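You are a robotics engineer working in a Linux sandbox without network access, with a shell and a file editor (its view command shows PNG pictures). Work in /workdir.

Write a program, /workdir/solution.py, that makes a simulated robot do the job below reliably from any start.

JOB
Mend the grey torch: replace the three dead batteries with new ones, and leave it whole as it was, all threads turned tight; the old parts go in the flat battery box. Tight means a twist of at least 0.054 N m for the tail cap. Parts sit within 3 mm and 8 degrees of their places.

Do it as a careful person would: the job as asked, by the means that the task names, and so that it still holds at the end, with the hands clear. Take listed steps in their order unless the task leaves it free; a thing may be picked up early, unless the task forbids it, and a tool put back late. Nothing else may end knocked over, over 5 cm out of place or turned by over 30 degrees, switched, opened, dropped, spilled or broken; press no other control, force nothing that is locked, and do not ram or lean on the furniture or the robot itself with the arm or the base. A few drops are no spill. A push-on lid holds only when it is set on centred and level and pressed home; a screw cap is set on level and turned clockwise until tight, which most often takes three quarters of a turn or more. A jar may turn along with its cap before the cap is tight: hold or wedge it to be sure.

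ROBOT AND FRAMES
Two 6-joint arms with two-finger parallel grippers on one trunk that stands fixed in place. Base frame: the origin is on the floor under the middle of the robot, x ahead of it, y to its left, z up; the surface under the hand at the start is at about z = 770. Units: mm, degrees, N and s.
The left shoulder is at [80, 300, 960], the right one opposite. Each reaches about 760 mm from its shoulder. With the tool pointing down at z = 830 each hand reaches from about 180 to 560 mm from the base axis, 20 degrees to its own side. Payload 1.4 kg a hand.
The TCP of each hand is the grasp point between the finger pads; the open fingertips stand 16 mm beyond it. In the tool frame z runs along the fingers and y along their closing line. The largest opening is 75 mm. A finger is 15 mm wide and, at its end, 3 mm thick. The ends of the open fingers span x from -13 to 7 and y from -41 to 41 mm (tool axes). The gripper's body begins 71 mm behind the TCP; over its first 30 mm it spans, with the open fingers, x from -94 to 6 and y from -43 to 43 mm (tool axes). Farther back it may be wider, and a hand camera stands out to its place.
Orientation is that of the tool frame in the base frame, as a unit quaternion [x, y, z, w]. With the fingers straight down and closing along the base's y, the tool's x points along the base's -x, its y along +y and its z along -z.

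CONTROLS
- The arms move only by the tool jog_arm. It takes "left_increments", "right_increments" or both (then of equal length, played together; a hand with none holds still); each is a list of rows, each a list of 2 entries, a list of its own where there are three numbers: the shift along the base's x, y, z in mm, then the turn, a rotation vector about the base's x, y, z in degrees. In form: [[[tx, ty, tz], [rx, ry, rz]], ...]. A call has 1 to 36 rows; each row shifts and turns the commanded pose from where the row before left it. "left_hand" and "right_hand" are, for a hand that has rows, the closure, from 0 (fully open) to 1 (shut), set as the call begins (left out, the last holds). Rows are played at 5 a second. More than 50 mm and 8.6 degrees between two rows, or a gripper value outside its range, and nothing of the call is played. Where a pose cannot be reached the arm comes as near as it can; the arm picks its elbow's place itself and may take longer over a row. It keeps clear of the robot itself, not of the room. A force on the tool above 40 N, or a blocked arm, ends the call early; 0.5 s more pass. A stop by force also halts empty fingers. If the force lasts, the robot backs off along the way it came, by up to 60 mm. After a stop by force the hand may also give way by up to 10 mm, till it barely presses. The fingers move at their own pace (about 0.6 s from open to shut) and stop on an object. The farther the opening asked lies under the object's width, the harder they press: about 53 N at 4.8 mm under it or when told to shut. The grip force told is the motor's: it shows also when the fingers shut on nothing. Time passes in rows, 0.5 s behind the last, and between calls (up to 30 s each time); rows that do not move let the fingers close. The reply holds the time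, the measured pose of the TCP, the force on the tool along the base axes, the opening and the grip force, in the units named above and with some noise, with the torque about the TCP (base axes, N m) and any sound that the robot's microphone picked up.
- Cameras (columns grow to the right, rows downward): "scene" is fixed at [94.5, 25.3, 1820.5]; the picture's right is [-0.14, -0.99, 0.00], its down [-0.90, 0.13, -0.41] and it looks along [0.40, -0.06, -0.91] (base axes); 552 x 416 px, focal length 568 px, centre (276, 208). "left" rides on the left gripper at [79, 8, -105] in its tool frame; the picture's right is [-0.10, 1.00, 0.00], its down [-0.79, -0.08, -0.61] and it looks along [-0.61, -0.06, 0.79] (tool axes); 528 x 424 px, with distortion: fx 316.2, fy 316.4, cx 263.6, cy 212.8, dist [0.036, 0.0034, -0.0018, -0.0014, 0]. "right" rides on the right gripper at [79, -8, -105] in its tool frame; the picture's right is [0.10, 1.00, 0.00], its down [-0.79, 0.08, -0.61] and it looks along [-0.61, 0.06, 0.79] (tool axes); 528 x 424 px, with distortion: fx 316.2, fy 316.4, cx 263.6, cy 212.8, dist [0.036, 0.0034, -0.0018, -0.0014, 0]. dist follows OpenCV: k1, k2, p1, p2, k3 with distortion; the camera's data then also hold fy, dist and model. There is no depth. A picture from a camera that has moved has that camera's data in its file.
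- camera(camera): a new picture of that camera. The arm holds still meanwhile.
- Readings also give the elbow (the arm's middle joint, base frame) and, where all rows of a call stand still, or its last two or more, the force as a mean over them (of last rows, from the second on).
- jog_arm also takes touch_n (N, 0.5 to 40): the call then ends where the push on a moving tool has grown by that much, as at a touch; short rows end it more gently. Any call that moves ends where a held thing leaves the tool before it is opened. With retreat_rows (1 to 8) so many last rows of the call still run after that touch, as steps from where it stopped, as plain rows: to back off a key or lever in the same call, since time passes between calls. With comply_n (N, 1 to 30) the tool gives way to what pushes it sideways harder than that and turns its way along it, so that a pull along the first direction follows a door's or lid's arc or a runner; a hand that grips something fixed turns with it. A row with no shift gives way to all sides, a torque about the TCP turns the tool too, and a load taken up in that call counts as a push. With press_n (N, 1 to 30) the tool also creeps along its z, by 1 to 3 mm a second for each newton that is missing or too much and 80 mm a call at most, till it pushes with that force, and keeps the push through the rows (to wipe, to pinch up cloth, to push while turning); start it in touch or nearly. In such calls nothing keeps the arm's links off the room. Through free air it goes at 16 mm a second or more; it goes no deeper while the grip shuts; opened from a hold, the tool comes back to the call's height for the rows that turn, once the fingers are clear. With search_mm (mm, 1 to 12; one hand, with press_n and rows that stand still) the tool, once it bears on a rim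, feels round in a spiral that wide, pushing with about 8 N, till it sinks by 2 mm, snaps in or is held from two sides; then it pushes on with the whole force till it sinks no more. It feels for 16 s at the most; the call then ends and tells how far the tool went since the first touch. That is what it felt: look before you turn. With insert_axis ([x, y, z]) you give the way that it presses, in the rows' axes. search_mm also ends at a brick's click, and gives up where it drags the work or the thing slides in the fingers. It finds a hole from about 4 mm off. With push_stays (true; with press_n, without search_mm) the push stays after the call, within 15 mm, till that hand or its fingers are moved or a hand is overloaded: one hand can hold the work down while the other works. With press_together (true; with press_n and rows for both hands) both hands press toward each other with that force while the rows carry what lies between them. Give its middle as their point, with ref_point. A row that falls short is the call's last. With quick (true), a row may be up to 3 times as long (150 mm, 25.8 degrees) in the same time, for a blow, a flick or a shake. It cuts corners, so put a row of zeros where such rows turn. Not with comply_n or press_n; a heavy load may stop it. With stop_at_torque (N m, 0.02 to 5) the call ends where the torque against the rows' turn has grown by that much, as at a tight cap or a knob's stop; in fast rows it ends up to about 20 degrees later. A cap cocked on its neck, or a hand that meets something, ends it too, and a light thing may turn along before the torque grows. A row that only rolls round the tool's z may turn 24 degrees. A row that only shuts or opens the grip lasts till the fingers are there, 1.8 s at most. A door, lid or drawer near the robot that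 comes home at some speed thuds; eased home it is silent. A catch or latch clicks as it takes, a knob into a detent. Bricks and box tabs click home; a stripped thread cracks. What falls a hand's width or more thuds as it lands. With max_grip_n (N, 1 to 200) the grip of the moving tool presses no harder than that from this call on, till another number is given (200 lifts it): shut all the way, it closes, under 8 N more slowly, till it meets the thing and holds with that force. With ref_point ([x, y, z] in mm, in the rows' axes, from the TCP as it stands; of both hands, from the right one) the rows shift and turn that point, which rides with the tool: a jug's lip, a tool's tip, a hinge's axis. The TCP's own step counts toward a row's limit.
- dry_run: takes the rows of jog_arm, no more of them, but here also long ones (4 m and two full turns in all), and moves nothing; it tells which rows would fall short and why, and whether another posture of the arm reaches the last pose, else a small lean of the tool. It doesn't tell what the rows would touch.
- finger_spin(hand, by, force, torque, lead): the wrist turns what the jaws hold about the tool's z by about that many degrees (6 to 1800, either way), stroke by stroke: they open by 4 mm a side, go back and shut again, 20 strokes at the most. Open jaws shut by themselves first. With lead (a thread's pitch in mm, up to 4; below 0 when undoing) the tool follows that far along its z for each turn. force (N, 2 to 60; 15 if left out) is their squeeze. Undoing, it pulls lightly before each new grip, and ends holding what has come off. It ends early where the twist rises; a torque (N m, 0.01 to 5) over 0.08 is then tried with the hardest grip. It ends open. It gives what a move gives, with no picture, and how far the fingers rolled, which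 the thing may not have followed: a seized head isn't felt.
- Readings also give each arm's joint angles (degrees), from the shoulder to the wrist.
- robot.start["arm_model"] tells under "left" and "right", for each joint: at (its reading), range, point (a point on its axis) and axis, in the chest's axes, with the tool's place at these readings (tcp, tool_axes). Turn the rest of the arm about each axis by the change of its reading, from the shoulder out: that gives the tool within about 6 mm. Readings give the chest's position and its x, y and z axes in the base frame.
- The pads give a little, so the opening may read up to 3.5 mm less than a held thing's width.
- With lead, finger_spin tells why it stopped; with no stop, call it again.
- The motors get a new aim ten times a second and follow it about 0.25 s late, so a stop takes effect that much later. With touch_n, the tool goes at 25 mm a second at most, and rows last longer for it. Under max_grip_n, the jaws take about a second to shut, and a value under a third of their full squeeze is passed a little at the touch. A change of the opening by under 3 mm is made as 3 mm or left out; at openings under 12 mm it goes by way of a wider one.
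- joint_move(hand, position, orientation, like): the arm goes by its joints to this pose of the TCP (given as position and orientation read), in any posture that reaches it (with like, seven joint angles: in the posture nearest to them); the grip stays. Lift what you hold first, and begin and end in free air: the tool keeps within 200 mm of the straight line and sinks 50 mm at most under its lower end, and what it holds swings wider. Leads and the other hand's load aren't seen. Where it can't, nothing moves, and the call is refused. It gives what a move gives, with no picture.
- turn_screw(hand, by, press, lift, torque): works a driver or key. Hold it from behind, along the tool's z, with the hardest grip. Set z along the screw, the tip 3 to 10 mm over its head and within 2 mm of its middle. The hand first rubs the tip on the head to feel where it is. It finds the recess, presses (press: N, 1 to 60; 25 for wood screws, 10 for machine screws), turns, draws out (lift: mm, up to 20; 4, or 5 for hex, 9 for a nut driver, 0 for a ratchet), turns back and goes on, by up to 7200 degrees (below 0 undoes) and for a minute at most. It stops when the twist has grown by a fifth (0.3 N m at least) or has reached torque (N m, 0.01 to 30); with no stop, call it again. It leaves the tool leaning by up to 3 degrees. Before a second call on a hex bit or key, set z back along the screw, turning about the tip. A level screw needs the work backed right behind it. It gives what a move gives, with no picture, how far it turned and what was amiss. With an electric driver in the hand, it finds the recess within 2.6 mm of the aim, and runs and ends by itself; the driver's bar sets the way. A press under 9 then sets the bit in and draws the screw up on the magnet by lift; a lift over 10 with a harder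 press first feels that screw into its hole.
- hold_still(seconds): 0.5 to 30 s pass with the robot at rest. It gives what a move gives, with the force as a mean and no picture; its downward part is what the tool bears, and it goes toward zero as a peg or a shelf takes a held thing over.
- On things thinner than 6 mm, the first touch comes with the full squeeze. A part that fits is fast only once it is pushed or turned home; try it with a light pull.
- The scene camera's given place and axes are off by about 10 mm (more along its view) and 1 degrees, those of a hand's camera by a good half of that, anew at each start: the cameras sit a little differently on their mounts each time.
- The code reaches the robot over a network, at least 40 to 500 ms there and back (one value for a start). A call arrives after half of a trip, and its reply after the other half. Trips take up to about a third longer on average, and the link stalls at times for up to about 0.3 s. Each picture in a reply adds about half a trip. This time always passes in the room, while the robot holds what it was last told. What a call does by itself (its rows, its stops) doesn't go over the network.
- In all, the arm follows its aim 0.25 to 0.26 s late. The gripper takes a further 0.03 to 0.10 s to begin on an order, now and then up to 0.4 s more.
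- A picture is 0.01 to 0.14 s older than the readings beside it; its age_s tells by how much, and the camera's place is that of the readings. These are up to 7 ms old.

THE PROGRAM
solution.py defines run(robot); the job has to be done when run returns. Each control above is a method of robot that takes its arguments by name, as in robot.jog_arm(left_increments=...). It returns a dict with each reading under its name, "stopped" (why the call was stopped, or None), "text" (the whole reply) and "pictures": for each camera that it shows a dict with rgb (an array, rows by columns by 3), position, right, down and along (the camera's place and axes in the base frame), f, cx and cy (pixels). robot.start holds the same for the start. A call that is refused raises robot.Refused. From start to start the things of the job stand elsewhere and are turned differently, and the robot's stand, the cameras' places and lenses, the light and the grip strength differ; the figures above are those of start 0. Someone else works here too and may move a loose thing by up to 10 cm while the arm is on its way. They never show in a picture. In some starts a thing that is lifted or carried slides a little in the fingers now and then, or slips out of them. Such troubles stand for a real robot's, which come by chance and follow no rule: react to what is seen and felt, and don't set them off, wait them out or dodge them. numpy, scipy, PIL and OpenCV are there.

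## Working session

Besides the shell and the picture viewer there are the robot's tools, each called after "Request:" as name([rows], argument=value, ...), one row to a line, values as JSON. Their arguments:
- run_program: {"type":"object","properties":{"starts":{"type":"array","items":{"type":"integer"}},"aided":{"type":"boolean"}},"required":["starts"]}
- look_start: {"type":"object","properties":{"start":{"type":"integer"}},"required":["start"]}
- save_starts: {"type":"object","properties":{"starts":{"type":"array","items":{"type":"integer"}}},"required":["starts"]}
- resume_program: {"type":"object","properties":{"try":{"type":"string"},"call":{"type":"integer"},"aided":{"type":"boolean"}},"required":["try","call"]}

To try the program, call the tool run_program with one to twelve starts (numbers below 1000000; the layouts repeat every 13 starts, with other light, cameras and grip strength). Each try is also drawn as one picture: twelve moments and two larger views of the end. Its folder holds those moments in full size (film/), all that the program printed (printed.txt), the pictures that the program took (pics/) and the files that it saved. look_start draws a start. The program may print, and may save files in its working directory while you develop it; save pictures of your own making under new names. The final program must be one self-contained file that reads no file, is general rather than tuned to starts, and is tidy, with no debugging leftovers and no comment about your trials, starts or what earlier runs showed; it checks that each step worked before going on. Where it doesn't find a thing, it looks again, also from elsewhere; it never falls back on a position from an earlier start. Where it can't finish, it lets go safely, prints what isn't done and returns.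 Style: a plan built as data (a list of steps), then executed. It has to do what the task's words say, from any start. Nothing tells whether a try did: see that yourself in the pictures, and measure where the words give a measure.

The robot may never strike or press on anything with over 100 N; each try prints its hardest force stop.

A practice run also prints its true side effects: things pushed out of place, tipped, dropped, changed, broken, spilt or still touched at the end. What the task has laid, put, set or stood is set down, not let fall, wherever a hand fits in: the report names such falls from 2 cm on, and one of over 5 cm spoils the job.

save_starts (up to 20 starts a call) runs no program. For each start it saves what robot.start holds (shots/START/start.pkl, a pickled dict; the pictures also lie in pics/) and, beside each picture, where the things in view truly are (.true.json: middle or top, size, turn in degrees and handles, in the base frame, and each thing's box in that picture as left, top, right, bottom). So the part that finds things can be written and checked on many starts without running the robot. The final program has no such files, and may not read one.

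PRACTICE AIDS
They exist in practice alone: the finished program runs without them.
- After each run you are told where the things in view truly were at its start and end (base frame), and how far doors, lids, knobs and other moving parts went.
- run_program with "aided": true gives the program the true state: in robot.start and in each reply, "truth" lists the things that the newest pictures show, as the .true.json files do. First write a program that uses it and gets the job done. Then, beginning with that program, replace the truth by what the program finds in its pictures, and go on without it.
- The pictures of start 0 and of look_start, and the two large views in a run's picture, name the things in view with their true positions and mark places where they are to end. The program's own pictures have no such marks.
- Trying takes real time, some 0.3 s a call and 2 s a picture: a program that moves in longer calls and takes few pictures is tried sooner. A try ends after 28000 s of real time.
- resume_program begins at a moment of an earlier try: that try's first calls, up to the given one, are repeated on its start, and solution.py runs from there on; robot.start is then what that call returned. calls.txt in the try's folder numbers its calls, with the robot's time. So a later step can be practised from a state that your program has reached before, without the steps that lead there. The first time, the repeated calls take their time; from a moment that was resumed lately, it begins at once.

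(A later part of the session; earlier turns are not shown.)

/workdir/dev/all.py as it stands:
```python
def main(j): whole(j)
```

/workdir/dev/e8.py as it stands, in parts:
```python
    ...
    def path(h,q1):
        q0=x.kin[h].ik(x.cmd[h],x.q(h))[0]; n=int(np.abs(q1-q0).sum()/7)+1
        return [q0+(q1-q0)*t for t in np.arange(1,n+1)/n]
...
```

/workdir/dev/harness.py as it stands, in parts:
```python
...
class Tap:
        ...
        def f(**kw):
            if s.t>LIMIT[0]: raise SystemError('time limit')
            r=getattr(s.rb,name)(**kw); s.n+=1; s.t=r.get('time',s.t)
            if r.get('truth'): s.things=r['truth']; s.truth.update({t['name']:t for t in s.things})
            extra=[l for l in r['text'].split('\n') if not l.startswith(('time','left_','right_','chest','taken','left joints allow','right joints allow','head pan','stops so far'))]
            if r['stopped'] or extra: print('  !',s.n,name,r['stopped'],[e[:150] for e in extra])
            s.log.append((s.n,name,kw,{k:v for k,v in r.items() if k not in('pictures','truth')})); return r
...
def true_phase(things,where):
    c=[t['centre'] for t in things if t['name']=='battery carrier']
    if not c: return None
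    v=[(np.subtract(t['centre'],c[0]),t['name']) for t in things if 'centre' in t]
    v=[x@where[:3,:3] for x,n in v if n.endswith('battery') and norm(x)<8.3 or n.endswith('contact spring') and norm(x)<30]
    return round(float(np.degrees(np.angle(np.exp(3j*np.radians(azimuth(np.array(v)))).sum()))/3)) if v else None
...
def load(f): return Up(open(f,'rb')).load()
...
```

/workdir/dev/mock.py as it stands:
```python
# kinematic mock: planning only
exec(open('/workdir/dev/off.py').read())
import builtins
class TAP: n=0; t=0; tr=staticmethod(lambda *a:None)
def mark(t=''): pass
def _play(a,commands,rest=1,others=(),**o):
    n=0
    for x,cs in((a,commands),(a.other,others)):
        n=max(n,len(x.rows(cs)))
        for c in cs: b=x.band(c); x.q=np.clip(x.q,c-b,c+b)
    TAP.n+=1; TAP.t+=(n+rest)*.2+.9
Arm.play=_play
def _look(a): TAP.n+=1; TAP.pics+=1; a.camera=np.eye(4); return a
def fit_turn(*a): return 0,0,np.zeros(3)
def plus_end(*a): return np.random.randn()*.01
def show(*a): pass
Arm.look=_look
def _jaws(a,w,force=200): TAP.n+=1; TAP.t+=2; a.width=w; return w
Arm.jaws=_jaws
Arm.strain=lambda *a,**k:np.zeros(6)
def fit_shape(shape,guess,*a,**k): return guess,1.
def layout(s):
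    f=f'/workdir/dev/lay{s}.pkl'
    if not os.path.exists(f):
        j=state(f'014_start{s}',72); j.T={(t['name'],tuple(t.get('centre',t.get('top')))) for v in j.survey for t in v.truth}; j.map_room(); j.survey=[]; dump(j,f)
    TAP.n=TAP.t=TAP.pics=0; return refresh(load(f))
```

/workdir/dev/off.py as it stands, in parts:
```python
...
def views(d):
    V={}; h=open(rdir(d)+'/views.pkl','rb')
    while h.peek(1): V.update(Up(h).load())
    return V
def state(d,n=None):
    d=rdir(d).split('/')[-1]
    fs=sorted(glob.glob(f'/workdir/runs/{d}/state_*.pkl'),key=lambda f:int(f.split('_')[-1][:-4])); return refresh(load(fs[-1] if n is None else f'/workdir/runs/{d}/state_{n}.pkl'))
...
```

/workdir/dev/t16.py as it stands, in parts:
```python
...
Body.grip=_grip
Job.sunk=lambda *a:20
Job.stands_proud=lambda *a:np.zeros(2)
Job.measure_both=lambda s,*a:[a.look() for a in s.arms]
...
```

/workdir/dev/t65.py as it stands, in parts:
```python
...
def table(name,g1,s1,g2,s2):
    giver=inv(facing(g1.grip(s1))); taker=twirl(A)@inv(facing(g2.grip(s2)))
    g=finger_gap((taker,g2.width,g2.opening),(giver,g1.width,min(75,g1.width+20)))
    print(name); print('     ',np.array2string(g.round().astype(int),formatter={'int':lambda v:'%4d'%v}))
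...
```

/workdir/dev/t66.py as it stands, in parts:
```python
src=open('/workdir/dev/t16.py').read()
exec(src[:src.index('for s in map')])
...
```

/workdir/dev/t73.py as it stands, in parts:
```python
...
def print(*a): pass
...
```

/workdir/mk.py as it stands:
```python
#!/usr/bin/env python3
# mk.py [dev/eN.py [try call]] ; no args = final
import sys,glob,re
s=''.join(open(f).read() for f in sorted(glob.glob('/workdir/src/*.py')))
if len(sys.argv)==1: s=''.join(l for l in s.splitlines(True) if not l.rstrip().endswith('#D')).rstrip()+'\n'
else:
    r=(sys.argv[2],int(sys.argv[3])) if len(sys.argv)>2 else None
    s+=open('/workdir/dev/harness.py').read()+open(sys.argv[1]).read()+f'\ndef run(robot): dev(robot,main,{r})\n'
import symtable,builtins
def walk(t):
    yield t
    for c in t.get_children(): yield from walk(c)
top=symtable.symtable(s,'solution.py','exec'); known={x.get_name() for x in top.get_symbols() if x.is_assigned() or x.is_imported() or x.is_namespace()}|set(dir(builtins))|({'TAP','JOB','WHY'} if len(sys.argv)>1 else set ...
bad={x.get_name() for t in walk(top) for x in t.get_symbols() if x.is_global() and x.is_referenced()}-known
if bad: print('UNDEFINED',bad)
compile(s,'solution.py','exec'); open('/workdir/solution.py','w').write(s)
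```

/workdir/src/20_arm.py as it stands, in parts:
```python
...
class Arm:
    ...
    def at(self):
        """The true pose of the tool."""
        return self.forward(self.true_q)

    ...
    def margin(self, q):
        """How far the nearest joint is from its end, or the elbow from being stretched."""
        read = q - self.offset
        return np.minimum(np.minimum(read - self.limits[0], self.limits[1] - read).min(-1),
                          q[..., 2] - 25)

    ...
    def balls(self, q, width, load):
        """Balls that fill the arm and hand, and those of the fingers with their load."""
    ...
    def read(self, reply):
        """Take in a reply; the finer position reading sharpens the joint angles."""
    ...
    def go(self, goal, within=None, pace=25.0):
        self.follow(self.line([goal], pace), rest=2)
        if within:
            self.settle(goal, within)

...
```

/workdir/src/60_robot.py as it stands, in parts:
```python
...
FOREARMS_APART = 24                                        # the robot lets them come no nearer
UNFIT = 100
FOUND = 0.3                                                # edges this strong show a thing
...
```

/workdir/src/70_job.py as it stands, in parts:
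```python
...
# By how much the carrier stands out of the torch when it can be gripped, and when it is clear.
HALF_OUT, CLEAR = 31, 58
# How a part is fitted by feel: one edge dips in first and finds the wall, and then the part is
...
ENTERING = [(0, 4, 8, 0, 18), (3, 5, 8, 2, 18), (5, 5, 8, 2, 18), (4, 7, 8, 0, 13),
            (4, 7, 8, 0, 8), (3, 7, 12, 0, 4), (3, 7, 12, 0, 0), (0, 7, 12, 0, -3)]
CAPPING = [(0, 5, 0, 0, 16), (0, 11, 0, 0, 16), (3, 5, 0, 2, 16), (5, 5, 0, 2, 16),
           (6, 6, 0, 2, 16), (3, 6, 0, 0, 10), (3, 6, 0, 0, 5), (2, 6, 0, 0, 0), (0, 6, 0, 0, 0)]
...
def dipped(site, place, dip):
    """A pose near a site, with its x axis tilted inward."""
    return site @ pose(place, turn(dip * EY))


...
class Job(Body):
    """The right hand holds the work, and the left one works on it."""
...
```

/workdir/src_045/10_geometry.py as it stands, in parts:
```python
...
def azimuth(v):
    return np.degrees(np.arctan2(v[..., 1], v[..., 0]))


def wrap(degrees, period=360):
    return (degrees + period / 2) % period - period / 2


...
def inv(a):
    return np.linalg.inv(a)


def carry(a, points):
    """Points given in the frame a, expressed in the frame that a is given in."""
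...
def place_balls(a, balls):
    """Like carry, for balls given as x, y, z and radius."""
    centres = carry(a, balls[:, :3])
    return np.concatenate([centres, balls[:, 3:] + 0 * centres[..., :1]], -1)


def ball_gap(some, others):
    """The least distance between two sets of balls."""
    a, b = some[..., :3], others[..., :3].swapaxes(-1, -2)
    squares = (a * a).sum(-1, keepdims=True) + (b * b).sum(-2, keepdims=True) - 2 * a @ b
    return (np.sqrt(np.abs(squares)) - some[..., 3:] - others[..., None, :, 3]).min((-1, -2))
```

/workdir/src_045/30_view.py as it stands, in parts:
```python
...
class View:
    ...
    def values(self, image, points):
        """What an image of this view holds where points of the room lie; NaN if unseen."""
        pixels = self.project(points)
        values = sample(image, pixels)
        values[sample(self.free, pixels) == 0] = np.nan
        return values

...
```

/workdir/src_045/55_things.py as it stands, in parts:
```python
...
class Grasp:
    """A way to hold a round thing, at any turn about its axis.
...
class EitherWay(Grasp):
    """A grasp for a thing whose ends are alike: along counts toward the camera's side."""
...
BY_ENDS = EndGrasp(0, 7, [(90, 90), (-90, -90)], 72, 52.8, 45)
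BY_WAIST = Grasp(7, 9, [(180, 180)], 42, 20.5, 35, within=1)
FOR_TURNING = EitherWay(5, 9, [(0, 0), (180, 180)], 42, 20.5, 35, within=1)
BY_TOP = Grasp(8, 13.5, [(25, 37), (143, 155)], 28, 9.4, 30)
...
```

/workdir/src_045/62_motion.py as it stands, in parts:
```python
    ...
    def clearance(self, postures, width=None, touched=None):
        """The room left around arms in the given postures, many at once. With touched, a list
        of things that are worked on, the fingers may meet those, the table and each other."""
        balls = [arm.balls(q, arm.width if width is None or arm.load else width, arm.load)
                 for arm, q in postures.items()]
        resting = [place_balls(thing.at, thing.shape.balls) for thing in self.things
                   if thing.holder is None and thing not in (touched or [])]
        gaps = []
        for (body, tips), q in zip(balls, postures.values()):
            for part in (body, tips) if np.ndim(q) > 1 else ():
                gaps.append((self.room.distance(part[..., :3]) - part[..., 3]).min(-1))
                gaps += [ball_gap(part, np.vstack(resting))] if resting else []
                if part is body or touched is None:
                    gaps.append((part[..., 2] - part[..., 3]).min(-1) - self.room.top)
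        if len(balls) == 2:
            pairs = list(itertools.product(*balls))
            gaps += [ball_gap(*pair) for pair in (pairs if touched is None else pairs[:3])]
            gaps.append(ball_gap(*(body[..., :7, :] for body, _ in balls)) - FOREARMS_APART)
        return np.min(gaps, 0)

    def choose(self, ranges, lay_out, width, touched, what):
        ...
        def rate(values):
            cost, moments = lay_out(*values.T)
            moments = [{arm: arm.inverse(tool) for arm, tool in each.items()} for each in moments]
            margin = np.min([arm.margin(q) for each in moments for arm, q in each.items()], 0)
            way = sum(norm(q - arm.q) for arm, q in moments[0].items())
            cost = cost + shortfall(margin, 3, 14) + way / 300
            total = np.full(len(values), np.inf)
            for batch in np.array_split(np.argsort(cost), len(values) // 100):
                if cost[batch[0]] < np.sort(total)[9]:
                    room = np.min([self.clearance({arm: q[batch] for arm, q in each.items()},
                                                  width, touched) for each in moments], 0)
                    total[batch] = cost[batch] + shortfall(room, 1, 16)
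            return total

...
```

```bash
cd /workdir && cat > dev/t72.py <<'E'
exec(open('/workdir/dev/off.py').read())
run=sys.argv[1]; name=sys.argv[2]; lo,hi=int(sys.argv[3]),int(sys.argv[4])
V=views(run); last=None
for n in sorted(V):
    if lo<=n<=hi:
        c=[(t['centre'],t.get('yaw'),t.get('tilt')) for t in V[n].truth if t['name']==name]
        if c and c!=last: print(n,V[n].side[0],c); last=c
E
timeout 200 python3 dev/t72.py 046_start22 torch 245 880; python3 - <<'E'
exec(open('/workdir/dev/off.py').read())
L=load('/workdir/runs/046_start30/log.pkl')
for n,name,kw,r in L:
    if 238<=n<=266: print(n,name,r.get('time'),r.get('left_grip_width'),r.get('left_grasp_force'),r.get('left_wrist_force'),r.get('right_wrist_force'),[ (k,len(v)) for k,v in kw.items() if 'incr' in k],kw.get('max_grip_n'))
E
```

```text
246 l [([268.0, 100.0, 954.0], 93.0, 85)]
249 l [([270.0, 100.0, 955.0], 92.0, 85)]
252 r [([311.0, -168.0, 818.0], 80.0, 92)]
264 r [([317.0, -168.0, 786.0], 90.0, 90)]
318 l [([317.0, -169.0, 786.0], 90.0, 90)]
321 l [([317.0, -169.0, 786.0], 89.0, 90)]
510 l [([318.0, -169.0, 786.0], 89.0, 90)]
780 r [([274.0, -160.0, 786.0], -43.0, 90)]
823 r [([267.0, -159.0, 786.0], -46.0, 90)]
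238 camera None None None None None [] None
239 jog_arm 442.0 20.5 33.6 [0.2, 0.0, 0.2] [-0.5, -0.6, 1.5] [('left_increments', 2)] 35
240 jog_arm 445.2 20.5 33.2 [-6.7, -1.0, -1.8] [0.2, 0.2, 0.3] [('left_increments', 13)] None
241 camera None None None None None [] None
242 jog_arm 454.0 20.5 32.4 [-5.4, -1.1, -1.7] [-5.0, -3.5, -0.2] [('right_increments', 36)] None
243 jog_arm 455.4 20.5 33.0 [-4.8, -0.4, -1.8] [-4.6, -2.3, -0.6] [('right_increments', 4)] None
244 camera None None None None None [] None
245 jog_arm 457.4 20.5 32.7 [-4.5, -0.9, -1.3] [-1.8, 0.5, 2.1] [('right_increments', 6)] None
246 jog_arm 458.4 20.3 32.9 [-4.1, -1.0, -2.0] [3.5, 2.0, -2.5] [('right_increments', 2)] None
247 jog_arm 459.4 20.5 33.0 [-4.6, -0.9, -1.9] [1.5, 2.6, -3.3] [('right_increments', 2)] None
248 jog_arm 460.4 20.3 33.3 [-4.4, -0.9, -1.0] [2.1, 2.5, -2.1] [('right_increments', 2)] None
249 jog_arm 461.4 20.3 32.9 [-5.2, -0.6, -1.5] [4.0, 1.9, -2.5] [('right_increments', 2)] None
250 jog_arm 462.3 20.3 32.4 [-5.1, -0.2, -1.6] [-0.7, 0.1, 0.6] [('right_increments', 2)] None
251 jog_arm 463.3 20.3 32.8 [-4.0, -0.8, -0.9] [0.9, 0.3, 0.2] [('right_increments', 2)] None
252 jog_arm 464.3 20.3 33.0 [-3.6, -0.1, -1.7] [0.3, 0.3, -0.3] [('right_increments', 2)] None
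253 jog_arm 465.5 20.3 32.6 [-4.4, -0.9, -1.0] [2.0, 1.3, -0.7] [('right_increments', 2)] 200
254 jog_arm 467.3 20.3 32.6 [-5.4, 0.1, -1.3] [2.3, 1.6, -1.1] [('right_increments', 6)] None
255 jog_arm 468.4 20.3 33.6 [-4.5, 0.3, -1.9] [1.7, -0.2, -0.3] [('right_increments', 2)] 200
256 jog_arm 470.8 20.3 32.6 [-4.0, -0.6, -1.9] [2.3, -0.4, -1.6] [('right_increments', 9)] None
257 camera None None None None None [] None
258 jog_arm 474.9 19.4 34.2 [-2.5, -1.3, -1.4] [4.7, 0.8, 1.7] [('right_increments', 13)] None
259 jog_arm 482.0 18.8 30.8 [1.4, 0.1, 1.2] [2.8, -1.0, 0.7] [('left_increments', 32)] None
260 jog_arm 483.1 18.8 30.3 [-1.3, 1.7, -0.9] [2.7, 0.8, 1.0] [('left_increments', 2)] None
261 jog_arm 484.1 18.6 34.7 [-1.3, 2.0, 0.3] [3.0, 0.4, 0.2] [('left_increments', 2)] None
262 jog_arm 485.0 18.4 34.7 [0.4, -0.3, 1.1] [3.8, -1.1, -0.5] [('left_increments', 2)] None
263 camera None None None None None [] None
264 jog_arm 486.6 18.2 33.2 [0.3, 1.3, -0.9] [3.6, -0.2, 1.0] [('right_increments', 2)] 200
265 jog_arm 491.3 0.0 46.4 [0.2, 0.1, 0.6] [-5.2, 2.0, 1.0] [('right_increments', 20)] None
266 jog_arm 492.5 0.0 46.2 [0.4, 1.1, -0.2] [2.7, -1.6, 0.8] [('left_increments', 3), ('right_increments', 3)] None
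```

```bash
cd /workdir; cat > dev/t73.py <<'E'
exec(open('/workdir/dev/off.py').read())
for d in sorted(glob.glob('/workdir/runs/046_start*')):
    run=d.split('/')[-1]; V=views(run); L=load(d+'/log.pkl'); W={}; w=None
    for n,name,kw,r in L:
        if 'left_grip_width' in r: w=(r['left_grip_width'],r['left_grasp_force'])
        W[n]=w
    out=[]
    for n in sorted(V):
        v=V[n]; c=[t['centre'] for t in v.truth if t['name']=='battery carrier']
        if c and 16<W[n][0]<24 and W[n][1]>20:
            lt=[h for h in v.hands][0 if v.side=='left' else 1]; lt=lt[0] if isinstance(lt,tuple) else lt
            F=[f for f in getattr(v,'fits',[]) if f[0].fins]
            if F: out.append(f"{n}{v.side[0]} w{W[n][0]} T{carry(inv(lt),np.add(c[0],[-3.3,0,-2.8]))[2]:.0f} f{carry(inv(lt),F[-1][2][:3,3])[2]:.0f} a{wrap(azimuth(-(inv(F[-1][2])@lt)[:3,2])-(true_phase(v.truth,F[-1][2]) or 0),120):.0f}")
    print(run,' | '.join(out[:14]))
E
timeout 550 python3 dev/t73.py
```

```text
046_start16 236l w20.7 T9 f11 a-53 | 256l w20.1 T9 f11 a-57 | 259r w20.1 T9 f8 a-56 | 262r w20.1 T9 f8 a-55 | 264r w20.1 T9 f8 a-57 | 437l w20.1 T7 f11 a2 | 440r w20.1 T7 f6 a1 | 443r w20.1 T7 f6 a2 | 445r w20.1 T7 f10 a1
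046_start19 236l w19.9 T8 f11 a-54 | 250l w20.1 T9 f12 a-58 | 253r w20.1 T9 f7 a-56 | 256r w20.1 T9 f9 a-54 | 258r w20.1 T8 f8 a-54 | 443l w20.1 T6 f7 a3 | 446r w20.1 T7 f5 a3 | 448r w20.1 T6 f4 a2 | 450r w20.1 T6 f6 a2
046_start22 249l w21.4 T9 f11 a-42 | 271l w21.4 T10 f11 a-41 | 274r w21.4 T9 f10 a-41 | 278r w21.4 T9 f10 a-41 | 280r w21.4 T9 f10 a-41 | 459l w20.1 T6 f8 a3 | 462r w20.1 T6 f6 a3 | 465r w20.1 T6 f6 a4 | 467r w20.1 T6 f6 a3 | 665l w20.4 T11 f7 a-8 | 668r w20.4 T11 f7 a-8 | 671r w20.4 T11 f6 a-7 | 673r w20.4 T11 f7 a-7 | 862l w18.4 T18 f10 a-6
046_start24 246l w21.4 T9 f11 a-35 | 265l w21.4 T9 f11 a-41 | 268r w21.4 T9 f8 a-42 | 272r w21.4 T9 f8 a-40 | 274r w21.4 T9 f8 a-41 | 460l w20.2 T8 f10 a4 | 463r w20.2 T8 f6 a5 | 466r w20.2 T8 f6 a3 | 468r w20.2 T9 f6 a4
046_start26 245l w20.6 T5 f9 a58 | 266l w20.6 T4 f11 a-59 | 269r w20.6 T5 f10 a-58 | 273r w20.6 T5 f9 a-59 | 277r w20.6 T4 f7 a-60 | 484l w20.2 T3 f9 a-1 | 487r w20.2 T4 f7 a-3 | 489r w20.2 T4 f7 a-2 | 491r w20.2 T4 f8 a-2
046_start27 239l w20.8 T8 f12 a-5 | 257l w20.8 T8 f11 a-3 | 260r w20.8 T9 f11 a-3 | 263r w20.8 T9 f11 a-4 | 265r w20.8 T9 f11 a-2 | 457l w20.2 T7 f9 a1 | 460r w20.2 T7 f7 a-1 | 462r w20.2 T6 f7 a-0 | 464r w20.2 T6 f6 a-1
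046_start28 245l w19.8 T10 f9 a5 | 266l w19.8 T11 f11 a1 | 269r w19.8 T11 f11 a-1 | 271r w19.8 T11 f12 a-1 | 274r w19.8 T11 f12 a0 | 474l w19.8 T11 f9 a1 | 477r w19.8 T12 f11 a1 | 481r w19.8 T11 f12 a1 | 483r w19.8 T11 f12 a-0 | 676l w20.1 T8 f9 a-3 | 679r w20.1 T8 f6 a-2 | 682r w20.1 T9 f6 a-7 | 685r w20.1 T9 f5 a-5 | 884l w20.1 T12 f11 a9
046_start30 241l w20.5 T10 f13 a48 | 263l w18.4 T12 f16 a32 | 290l w21.7 T6 f12 a22 | 343l w22.2 T2 f9 a29 | 346r w22.2 T2 f5 a29 | 349r w22.2 T2 f5 a29 | 351r w22.2 T3 f7 a33 | 546l w19.8 T10 f10 a3 | 550r w19.0 T11 f11 a-2 | 555r w18.8 T11 f11 a0 | 557r w18.8 T11 f12 a1 | 824l w19.9 T9 f11 a-6 | 827r w19.9 T9 f5 a-3 | 831r w19.9 T9 f8 a-3
046_start31 252l w19.9 T9 f13 a54 | 274l w19.7 T10 f14 a56 | 277r w19.7 T10 f10 a55 | 281r w19.7 T10 f10 a55 | 283r w19.7 T10 f11 a55
046_start34 240l w21.2 T8 f8 a-56 | 256l w21.2 T8 f8 a-56 | 259r w21.2 T8 f8 a58 | 261r w21.2 T8 f7 a-59 | 264r w21.2 T8 f8 a59 | 451l w20.0 T7 f9 a-0 | 455r w20.0 T8 f6 a1 | 457r w20.0 T7 f6 a1 | 459r w20.0 T7 f6 a2 | 653l w20.0 T5 f8 a-8 | 656r w20.0 T5 f8 a-5 | 659r w20.0 T5 f8 a-5 | 661r w20.0 T5 f7 a-4 | 835l w20.0 T5 f10 a-8
046_start38 260l w21.9 T6 f8 a52 | 278l w21.9 T7 f10 a42 | 281r w21.9 T7 f8 a47 | 285r w21.9 T7 f5 a45 | 288r w21.9 T7 f8 a47
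```

```bash
cd /workdir; cat dev/t65.py; grep -n -A16 "^def finger_gap" src/45_shapes.py; grep -h "choose hand over the carrier" runs/046_start*/log.txt | awk '{print $NF}' | sort -n | tr '\n' ' '
```

```text
exec(open('/workdir/dev/off.py').read())
np.set_printoptions(linewidth=200,suppress=True)
A=np.arange(-180,180,15.)
print('     ',A.astype(int))
def table(name,g1,s1,g2,s2):
    giver=inv(facing(g1.grip(s1))); taker=twirl(A)@inv(facing(g2.grip(s2)))
    g=finger_gap((taker,g2.width,g2.opening),(giver,g1.width,min(75,g1.width+20)))
    print(name); print('     ',np.array2string(g.round().astype(int),formatter={'int':lambda v:'%4d'%v}))
for s in 0.,.9: table('turn',BY_ENDS,0.,FOR_TURNING,s)
11:def finger_gap(*hands):
12-    """The room between the fingers of two hands, each given by its pose and two openings."""
13-    gaps = []
14-    for (tool, *widths), (other, *others) in hands, hands[::-1]:
15-        balls = place_balls(inv(other) @ tool, np.vstack([finger_balls(each) for each in widths]))
16-        gaps.append((to_fingers(balls[..., :3], *others) - balls[..., 3]).min(-1))
17-    return np.minimum(*gaps)
18-
19-
20-def in_hand(points, width):
21-    """Which points of the tool frame lie within the fingers or the gripper's body."""
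22-    in_body = (np.abs(points - [-44, 0, -85]) < [50, 45, 22]).all(-1)
23-    return in_body | (to_fingers(points, width, width) < 0)
24-
25-
26-def in_the_way(points, view, shape):
27-    """Which points lay within the hands at the time of a view, or in loads other than shape."""
0.93 1.34 1.35 1.38 1.45 1.55 1.57 1.57 1.63 1.68 1.7 1.73 1.75 1.78 1.83 1.84 1.85 1.87 1.87 1.9 1.93 2.0 2.07 2.09 2.11 2.15 2.29 2.35 2.56 2.58 2.64 2.91 2.91 3.1 3.17 3.58 3.61 3.8 3.8 3.84 3.85 4.16 4.87 6.06 6.13 
```

```bash
cd /workdir && cat > dev/t65b.py <<'E'
exec(open('/workdir/dev/t65.py').read().split('for s in 0.')[0])
for d in 9,6:
    FOR_TURNING.depth=BY_WAIST.depth=d
    for al in 5,7:
        FOR_TURNING.along=al; table(f'turn d{d} along{al}',BY_ENDS,0.,FOR_TURNING,0.); table(f'  back',FOR_TURNING,0.,BY_ENDS,0.)
    table(f'ends->waist d{d}',BY_ENDS,0.,BY_WAIST,0.); table(f'waist->ends d{d}',BY_WAIST,0.,BY_ENDS,0.)
E
python3 dev/t65b.py
```

```text
      [-180 -165 -150 -135 -120 -105  -90  -75  -60  -45  -30  -15    0   15   30   45   60   75   90  105  120  135  150  165]
turn d9 along5
      [   6    6    7    7    6    6    6    6   -2  -11  -21  -25  -23  -25  -30  -21  -21  -18   -9   -2    4    6    6    6]
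  back
      [   6    6    6    6    5   -1   -9  -18  -21  -22  -29  -25  -23  -25  -20  -10   -1    6    6    6    6    7    7    6]
turn d9 along7
      [   8    8    8    8    8    8    8    6   -2  -10  -21  -25  -23  -25  -28  -23  -23  -18   -8   -2    4    8    8    8]
  back
      [   8    8    8    8    5   -1   -8  -18  -22  -23  -28  -25  -23  -25  -20  -10   -1    7    8    8    8    8    8    8]
ends->waist d9
      [   2    2    1    2    2    1    1   -3   -8  -12  -24  -25  -18  -25  -30  -19  -19  -18  -12   -8   -4    0    1    2]
waist->ends d9
      [   2    2    1    0   -4   -8  -11  -18  -19  -19  -29  -25  -18  -25  -23  -12   -8   -3    1    1    2    2    1    2]
turn d6 along5
      [   6    6    6    5    6    6    6    4   -4  -12  -22  -25  -23  -26  -31  -24  -21  -20  -11   -4    3    5    6    6]
  back
      [   6    6    6    5    3   -4  -11  -19  -21  -23  -31  -26  -22  -25  -21  -12   -4    4    6    6    6    5    6    6]
turn d6 along7
      [   7    6    7    7    7    7    8    5   -4  -12  -22  -25  -25  -26  -30  -24  -22  -20  -10   -4    4    7    7    7]
  back
      [   7    7    7    7    4   -4  -10  -19  -22  -24  -30  -26  -24  -25  -21  -12   -4    5    8    7    7    7    7    6]
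ends->waist d6
      [   0    2    1    0    1    1   -1   -6  -10  -14  -25  -25  -18  -26  -31  -19  -19  -20  -13  -10   -6   -2    0    2]
waist->ends d6
      [   0    2    0   -2   -6  -10  -13  -19  -19  -18  -31  -26  -17  -25  -24  -14  -10   -5   -1    1    1    0    1    2]
```

```bash
cd /workdir && python3 - <<'E'
import sys; sys.path.insert(0,'/workdir/dev'); from ed import *
sub('55','Grasp(7, 9, [(180, 180)]','Grasp(6, 6.5, [(180, 180)]','EitherWay(5, 9,','EitherWay(6, 6.5,')
sub('70','HALF_OUT, CLEAR = 31, 58','HALF_OUT, CLEAR = 32, 59')
sub('62','''            margin = np.min([arm.margin(q) for each in moments for arm, q in each.items()], 0)
''','''            margin = np.min([np.minimum(arm.margin(q), q[:, 4] - WRIST_BEND)
                             for each in moments for arm, q in each.items()], 0)
''')
sub('60','UNFIT = 100','''WRIST_BEND = 14                                            # a straighter wrist cannot push well
UNFIT = 100''')
E
cat > dev/t74.py <<'E'
exec(open('/workdir/dev/off.py').read())
j=state('046_start22',839); L=load('/workdir/runs/046_start22/log.pkl')
B=place_balls(j.torch.at,j.torch.shape.balls); print(j.torch.at[:3,3],j.torch.at[:3,2],j.room.edge)
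for n,name,kw,r in L:
    if 'left_position' in r:
        for a in j.arms: a.read(r)
        if 270<n<865:
            g=[float(ball_gap(np.vstack(a.balls(a.true_q,a.width,None)),B)) for a in j.arms]
            if min(g)<15: print(n,np.round(g),r['right_wrist_force'],end=' | ')
E
timeout 300 python3 dev/t74.py; ls runs/046_start22/film | head -20
```

```text
[ 309.82 -166.61  781.06] [-1.    0.01  0.02] 176.0
315 [127.  10.] [-1.8, 1.6, 4.4] | 316 [126.  10.] [-1.5, -0.4, 1.4] | 317 [149.  10.] [-1.7, 0.4, -0.3] | 506 [124.  14.] [0.3, 3.4, 2.4] | 507 [128.  11.] [-0.3, 2.2, 3.9] | 508 [128.  11.] [-0.9, 1.1, 0.5] | 509 [152.  11.] [-0.9, 1.1, 0.1] | 511 [310.  11.] [-0.4, 0.2, 0.7] | 513 [300.  11.] [-0.8, 0.5, -0.6] | 514 [300.  11.] [-0.8, 0.8, 0.1] | 515 [301.  11.] [-0.6, 0.7, 1.2] | 516 [299.  11.] [-0.9, 0.8, 0.1] | 517 [299.  11.] [-0.1, 0.8, 0.6] | 518 [299.  11.] [0.1, 1.0, -0.2] | 519 [299.  11.] [0.4, 0.6, 0.8] | 520 [299.  11.] [-0.2, 0.6, 0.6] | 521 [299.  11.] [-1.7, 0.5, 0.2] | 522 [319.  11.] [0.3, 0.4, 0.9] | 824 [144.  14.] [-3.6, -0.8, -0.3] | 826 [145.  15.] [-2.5, -0.2, 1.3] | 00_0s.png
01_61s.png
02_107s.png
03_195s.png
04_305s.png
05_474s.png
06_655s.png
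07_899s.png
08_1108s.png
09_1362s.png
10_1589s.png
11_1905s.png
```

```bash
cd /workdir && grep -hE "slipped|not where|heard|leaves|left the" runs/04[46]_start*/log.txt | sed 's/! [0-9]* //' | sort | uniq -c | sort -rn | head -20; sed -n '225,298p' src/45_shapes.py
```

```text
      8 put in new cell 2: the carrier is not where it should be
      6 put in new cell 1: the new cell is not where it should be
      6 fetch new cell 2: the new cell is not where it should be
      4 put the carrier back: the carrier is not where it should be
      2 put in new cell 1: the carrier is not where it should be
      2   jog_arm None ['heard: thud']
      1 put the carrier back: the torch is not where it should be
      1 put the carrier back: stopped in row 11 (left hand): the held thing left the tool; the commanded pose is now the measured one
      1 put in new cell 2: stopped in row 8 (left hand): the held thing left the tool; the commanded pose is now the measured one
      1 put in new cell 1: stopped in row 5 (right hand): the held thing left the tool; the commanded pose is now the measured one
      1 pull out dead cell 1: the carrier has slipped
      1   jog_arm stopped in row 8 (left hand): the held thing left the tool; the commanded pose is now the measured one ['stopped in row 8 (left hand): the held thing left the tool; the commanded pose is now the measured one']
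      1   jog_arm stopped in row 5 (right hand): the held thing left the tool; the commanded pose is now the measured one ['stopped in row 5 (right hand): the held thing left the tool; the commanded pose is now the measured one']
      1   jog_arm stopped in row 11 (left hand): the held thing left the tool; the commanded pose is now the measured one ['heard: thud', 'stopped in row 11 (left hand): the held thing left the tool; the commanded pose is now the measured one']
      1   jog_arm None ['heard: thud, thud']
      1   jog_arm None ['heard: thud', 'stops so far: 2']
      1   jog_arm None ['head pan, tilt: [-6.7, 59.0]', 'heard: thud, thud, thud']
      1   jog_arm None ['head pan, tilt: [-6.7, 59.0]', 'heard: thud']


def match_stripes(labels, tones):
    """How likely the tones are for each cross section and each shift of it, as logarithms."""
    def change(values):
        return np.diff(np.float64(values), axis=1, append=0)

    cell, fin, outer = labels > 3, (labels > 0) & (labels < 4), np.abs(change(labels > 0))
    at_side = cv2.dilate(outer, np.ones((1, 7))) > 0
    crease = fin & (change(fin) == 0) & (change(np.ceil(labels)) != 0)
    (red, green, blue), step = tones.T, np.roll(tones, -3, 0) - np.roll(tones, 2, 0)
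    rise, edge = np.arcsinh(step[:, 0] / 0.25), np.arcsinh(norm(step) / 0.15)
    line = np.arcsinh((np.roll(blue, 4) + np.roll(blue, -4) - 2 * blue) / 0.3)
    redness, light = np.clip((red - green) / 0.6, 0, 1), np.clip(blue, -1, 1.5)
    shade = np.clip(red - np.percentile(np.nan_to_num(red[32:-32], nan=-2), 92), -2, 0.2)
    clues = [(change(cell) * ~at_side, 1.28 * rise),
             (np.abs(change(cell)) * ~at_side, 0 * red - 1.29),
             (change(cell) * at_side, 0.48 * rise),
             (change(labels == 4), 0.41 * np.arcsinh(step @ [5, -5, 0])),
             (outer, 1.83 * edge),
             (crease, 0.55 * edge - 0.8),
             (labels == 4, 0.21 * redness + 0.052 * shade - 0.137),
             (labels == 5, 0.042 * shade),
             (fin, 0.036 * edge - 0.083 * redness - 0.053 * light - 0.061),
             ((labels % 1 > 0) & ~at_side, -0.185 * line)]
    return sum(where @ sliding_window_view(np.nan_to_num(worth), labels.shape[1]).T
               for where, worth in clues)


def fit_turn(shape, guess, doubt, view):
    """By how much the carrier is turned about its axis from a guess that has some doubt.
    Returns that turn, the doubt that is left, and the shift across the line of sight."""
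    square = frame(guess[:3, 3], guess[:3, 2], view.camera[:3, 3] - guess[:3, 3])
    tones = max((stripes(shape, square @ spin(slope * EX), view) for slope in range(-6, 7, 2)),
                key=lambda tones: np.nansum((tones[5:] - tones[:-5]) ** 2))
    turns, shifts = np.arange(-180, 180, 2.5), np.arange(-6, 6.1, 0.25)
    labels = cross_section(shape, turns + azimuth((inv(square) @ guess)[:3, 0]),
                           carry(inv(square), view.camera[:3, 3])[0])
    odds = match_stripes(labels, tones) - ((shifts / 2.5) ** 2 + (turns[:, None] / doubt) ** 2) / 2
    odds = np.exp(odds - odds.max())
    best = odds.sum(1).argmax()
    doubt = np.sqrt(np.average(wrap(turns - turns[best], 120) ** 2, weights=odds.sum(1)))
    return turns[best], doubt, shifts[odds[best].argmax()] * square[:3, 1]


PAINTS = {"red": [6.0, -3, -3], "white": [0.0, 2, 6], "on wood": [-4.5, 0, 8]}
FIN = np.array([11.5, 1.0, 49])
SLOTS = (0, 120, 240)
SEAT = 6.6
SPRUNG = 1.7                               # by how much its spring shifts a cell toward plus
PLUS_FACE = frame(21.3 * EZ, EX, EZ)       # on a cell
CARRIER_END = 26.2
MOUTH = 38.0                               # from the middle of the torch to its open end
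SPIGOT = np.array([12.5, 0, -3.8])          # a point on the lip of the cap's threaded ring
BARREL = [(0, 0, 16, -54, -21, "olive"), (0, 0, 14.1, -21, MOUTH, "olive")]
GROOVES = [(15.3, -20.5, "line"), (14.1, -14, "line"), (14.1, 17, "line"), (14.1, 27.2, "line")]
BODY_SHAPE = Shape(*BARREL, rings=GROOVES + [(12.4, MOUTH, None)])
TORCH_SHAPE = Shape(BARREL[0], (0, 0, 14.1, -21, 52.5, "olive"),
                    rings=GROOVES + [(14.1, 37.3, "line"), (10.5, 52.5, None), (2.8, 52.5, "white")])
CAP_SHAPE = Shape((0, 0, 14.1, 0, 14.5, "olive"), (0, 0, SPIGOT[0], SPIGOT[2], 0, None),
                  rings=[(10.5, 14.5, None), (2.8, 14.5, "white")])
DEAD_SHAPE = Shape((0, 0, 5.2, -22, 21.3, "red"))
FRESH_SHAPE = Shape((0, 0, 5.2, -22, 21.3, "white"), rings=[(5.1, 21.3, None), (5.2, 11.8, "line")])
RACKED_SHAPE = Shape((0, 0, 5.2, -6, 21.3, None), rings=FRESH_SHAPE.rings)
FILLED_HOLE = Shape((0, 0, 5.2, -6, 21.3, "on wood"))


def carrier_shape(paints):
    discs = [(0, 0, 12, -CARRIER_END, -24.2, None), (0, 0, 12, 24.2, CARRIER_END, None)]
    cells = [(*SEAT * heading(slot)[:2], 5.2, -21.5, 21.5, paint)
             for slot, paint in zip(SLOTS, paints) if paint]
    return Shape(*discs, *cells, fins=[slot + 60 for slot in SLOTS])
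```

```bash
cd /workdir && python3 - <<'E'
import sys; sys.path.insert(0,'/workdir/dev'); from ed import *
sub('62','''        gaps = []
        for (body, tips), q in zip(balls, postures.values()):''','''        gaps, recoil = [], 10 * (touched is not None and len(balls) == 2)
        for (body, tips), q in zip(balls, postures.values()):''',
'''[ball_gap(part, np.vstack(resting))] if resting''','''[ball_gap(part, np.vstack(resting)) - recoil] if resting''')
sub('/workdir/dev/t16.py','''Job.sunk=lambda *a:20
''','''def _feel(s,site,edge,stages):
    p=[12,0,-20] if stages[-1]==ENTERING[-1] else [12,0,-2] if stages is CAPPING else [0,0,0]
    s.left.go(dipped(s.right.load.at@site,p,0)@inv(edge),pace=3)
Job.feel_in=_feel
Job.push=lambda *a:None
''')
E
grep -n "def \|=lambda" dev/mock.py | cut -c1-140; ./mk.py dev/all.py; (timeout 500 python3 dev/t16.py 0 1 2 3 4 5 > /tmp/m1.txt 2>&1 &) ; timeout 500 python3 dev/t16.py 6 7 9 10 11 > /tmp/m2.txt 2>&1; sleep 45; cat /tmp/m1.txt /tmp/m2.txt | cut -c1-200
```

```text
5:def mark(t=''): pass
6:def _play(a,commands,rest=1,others=(),**o):
13:def _look(a): TAP.n+=1; TAP.pics+=1; a.camera=np.eye(4); return a
14:def fit_turn(*a): return 0,0,np.zeros(3)
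15:def plus_end(*a): return np.random.randn()*.01
16:def show(*a): pass
18:def _jaws(a,w,force=200): TAP.n+=1; TAP.t+=2; a.width=w; return w
20:Arm.strain=lambda *a,**k:np.zeros(6)
21:def fit_shape(shape,guess,*a,**k): return guess,1.
22:def layout(s):
--- 0 324.0
29.8 1056 587 192 torch off [ 0. -1.  3.]
--- 1 228.0
30.9 1070 586 192 torch off [-1.  1.  3.]
--- 2 176.0
27.9 1099 587 192 torch off [0. 0. 3.]
--- 3 228.0
31.7 1077 595 192 torch off [-1. -0.  3.]
--- 4 228.0
32.7 1093 587 192 torch off [-1.  0.  3.]
--- 5 280.0
30.1 1080 592 192 torch off [-0.  0.  3.]
--- 6 228.0
32.0 1146 619 201 torch off [-1. -1.  3.]
--- 7 176.0
29.6 1090 591 192 torch off [ 0. -0.  3.]
--- 9 176.0
31.4 1154 616 201 torch off [-3. -1.  3.]
--- 10 284.0
28.1 1044 584 192 torch off [ 0. -0.  3.]
--- 11 176.0
33.3 1066 590 192 torch off [-1.  0.  3.]
```

```bash
cd /workdir && ./mk.py dev/all.py && rm -f STOP && cp -r src src_047; free -m; df -h /workdir | tail -1
```

```text
               total        used        free      shared  buff/cache   available
Mem:            3984         345        3662          13         200        3639
Swap:              0           0           0
/dev/vda        252G  7.8G   74G  10% /
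```

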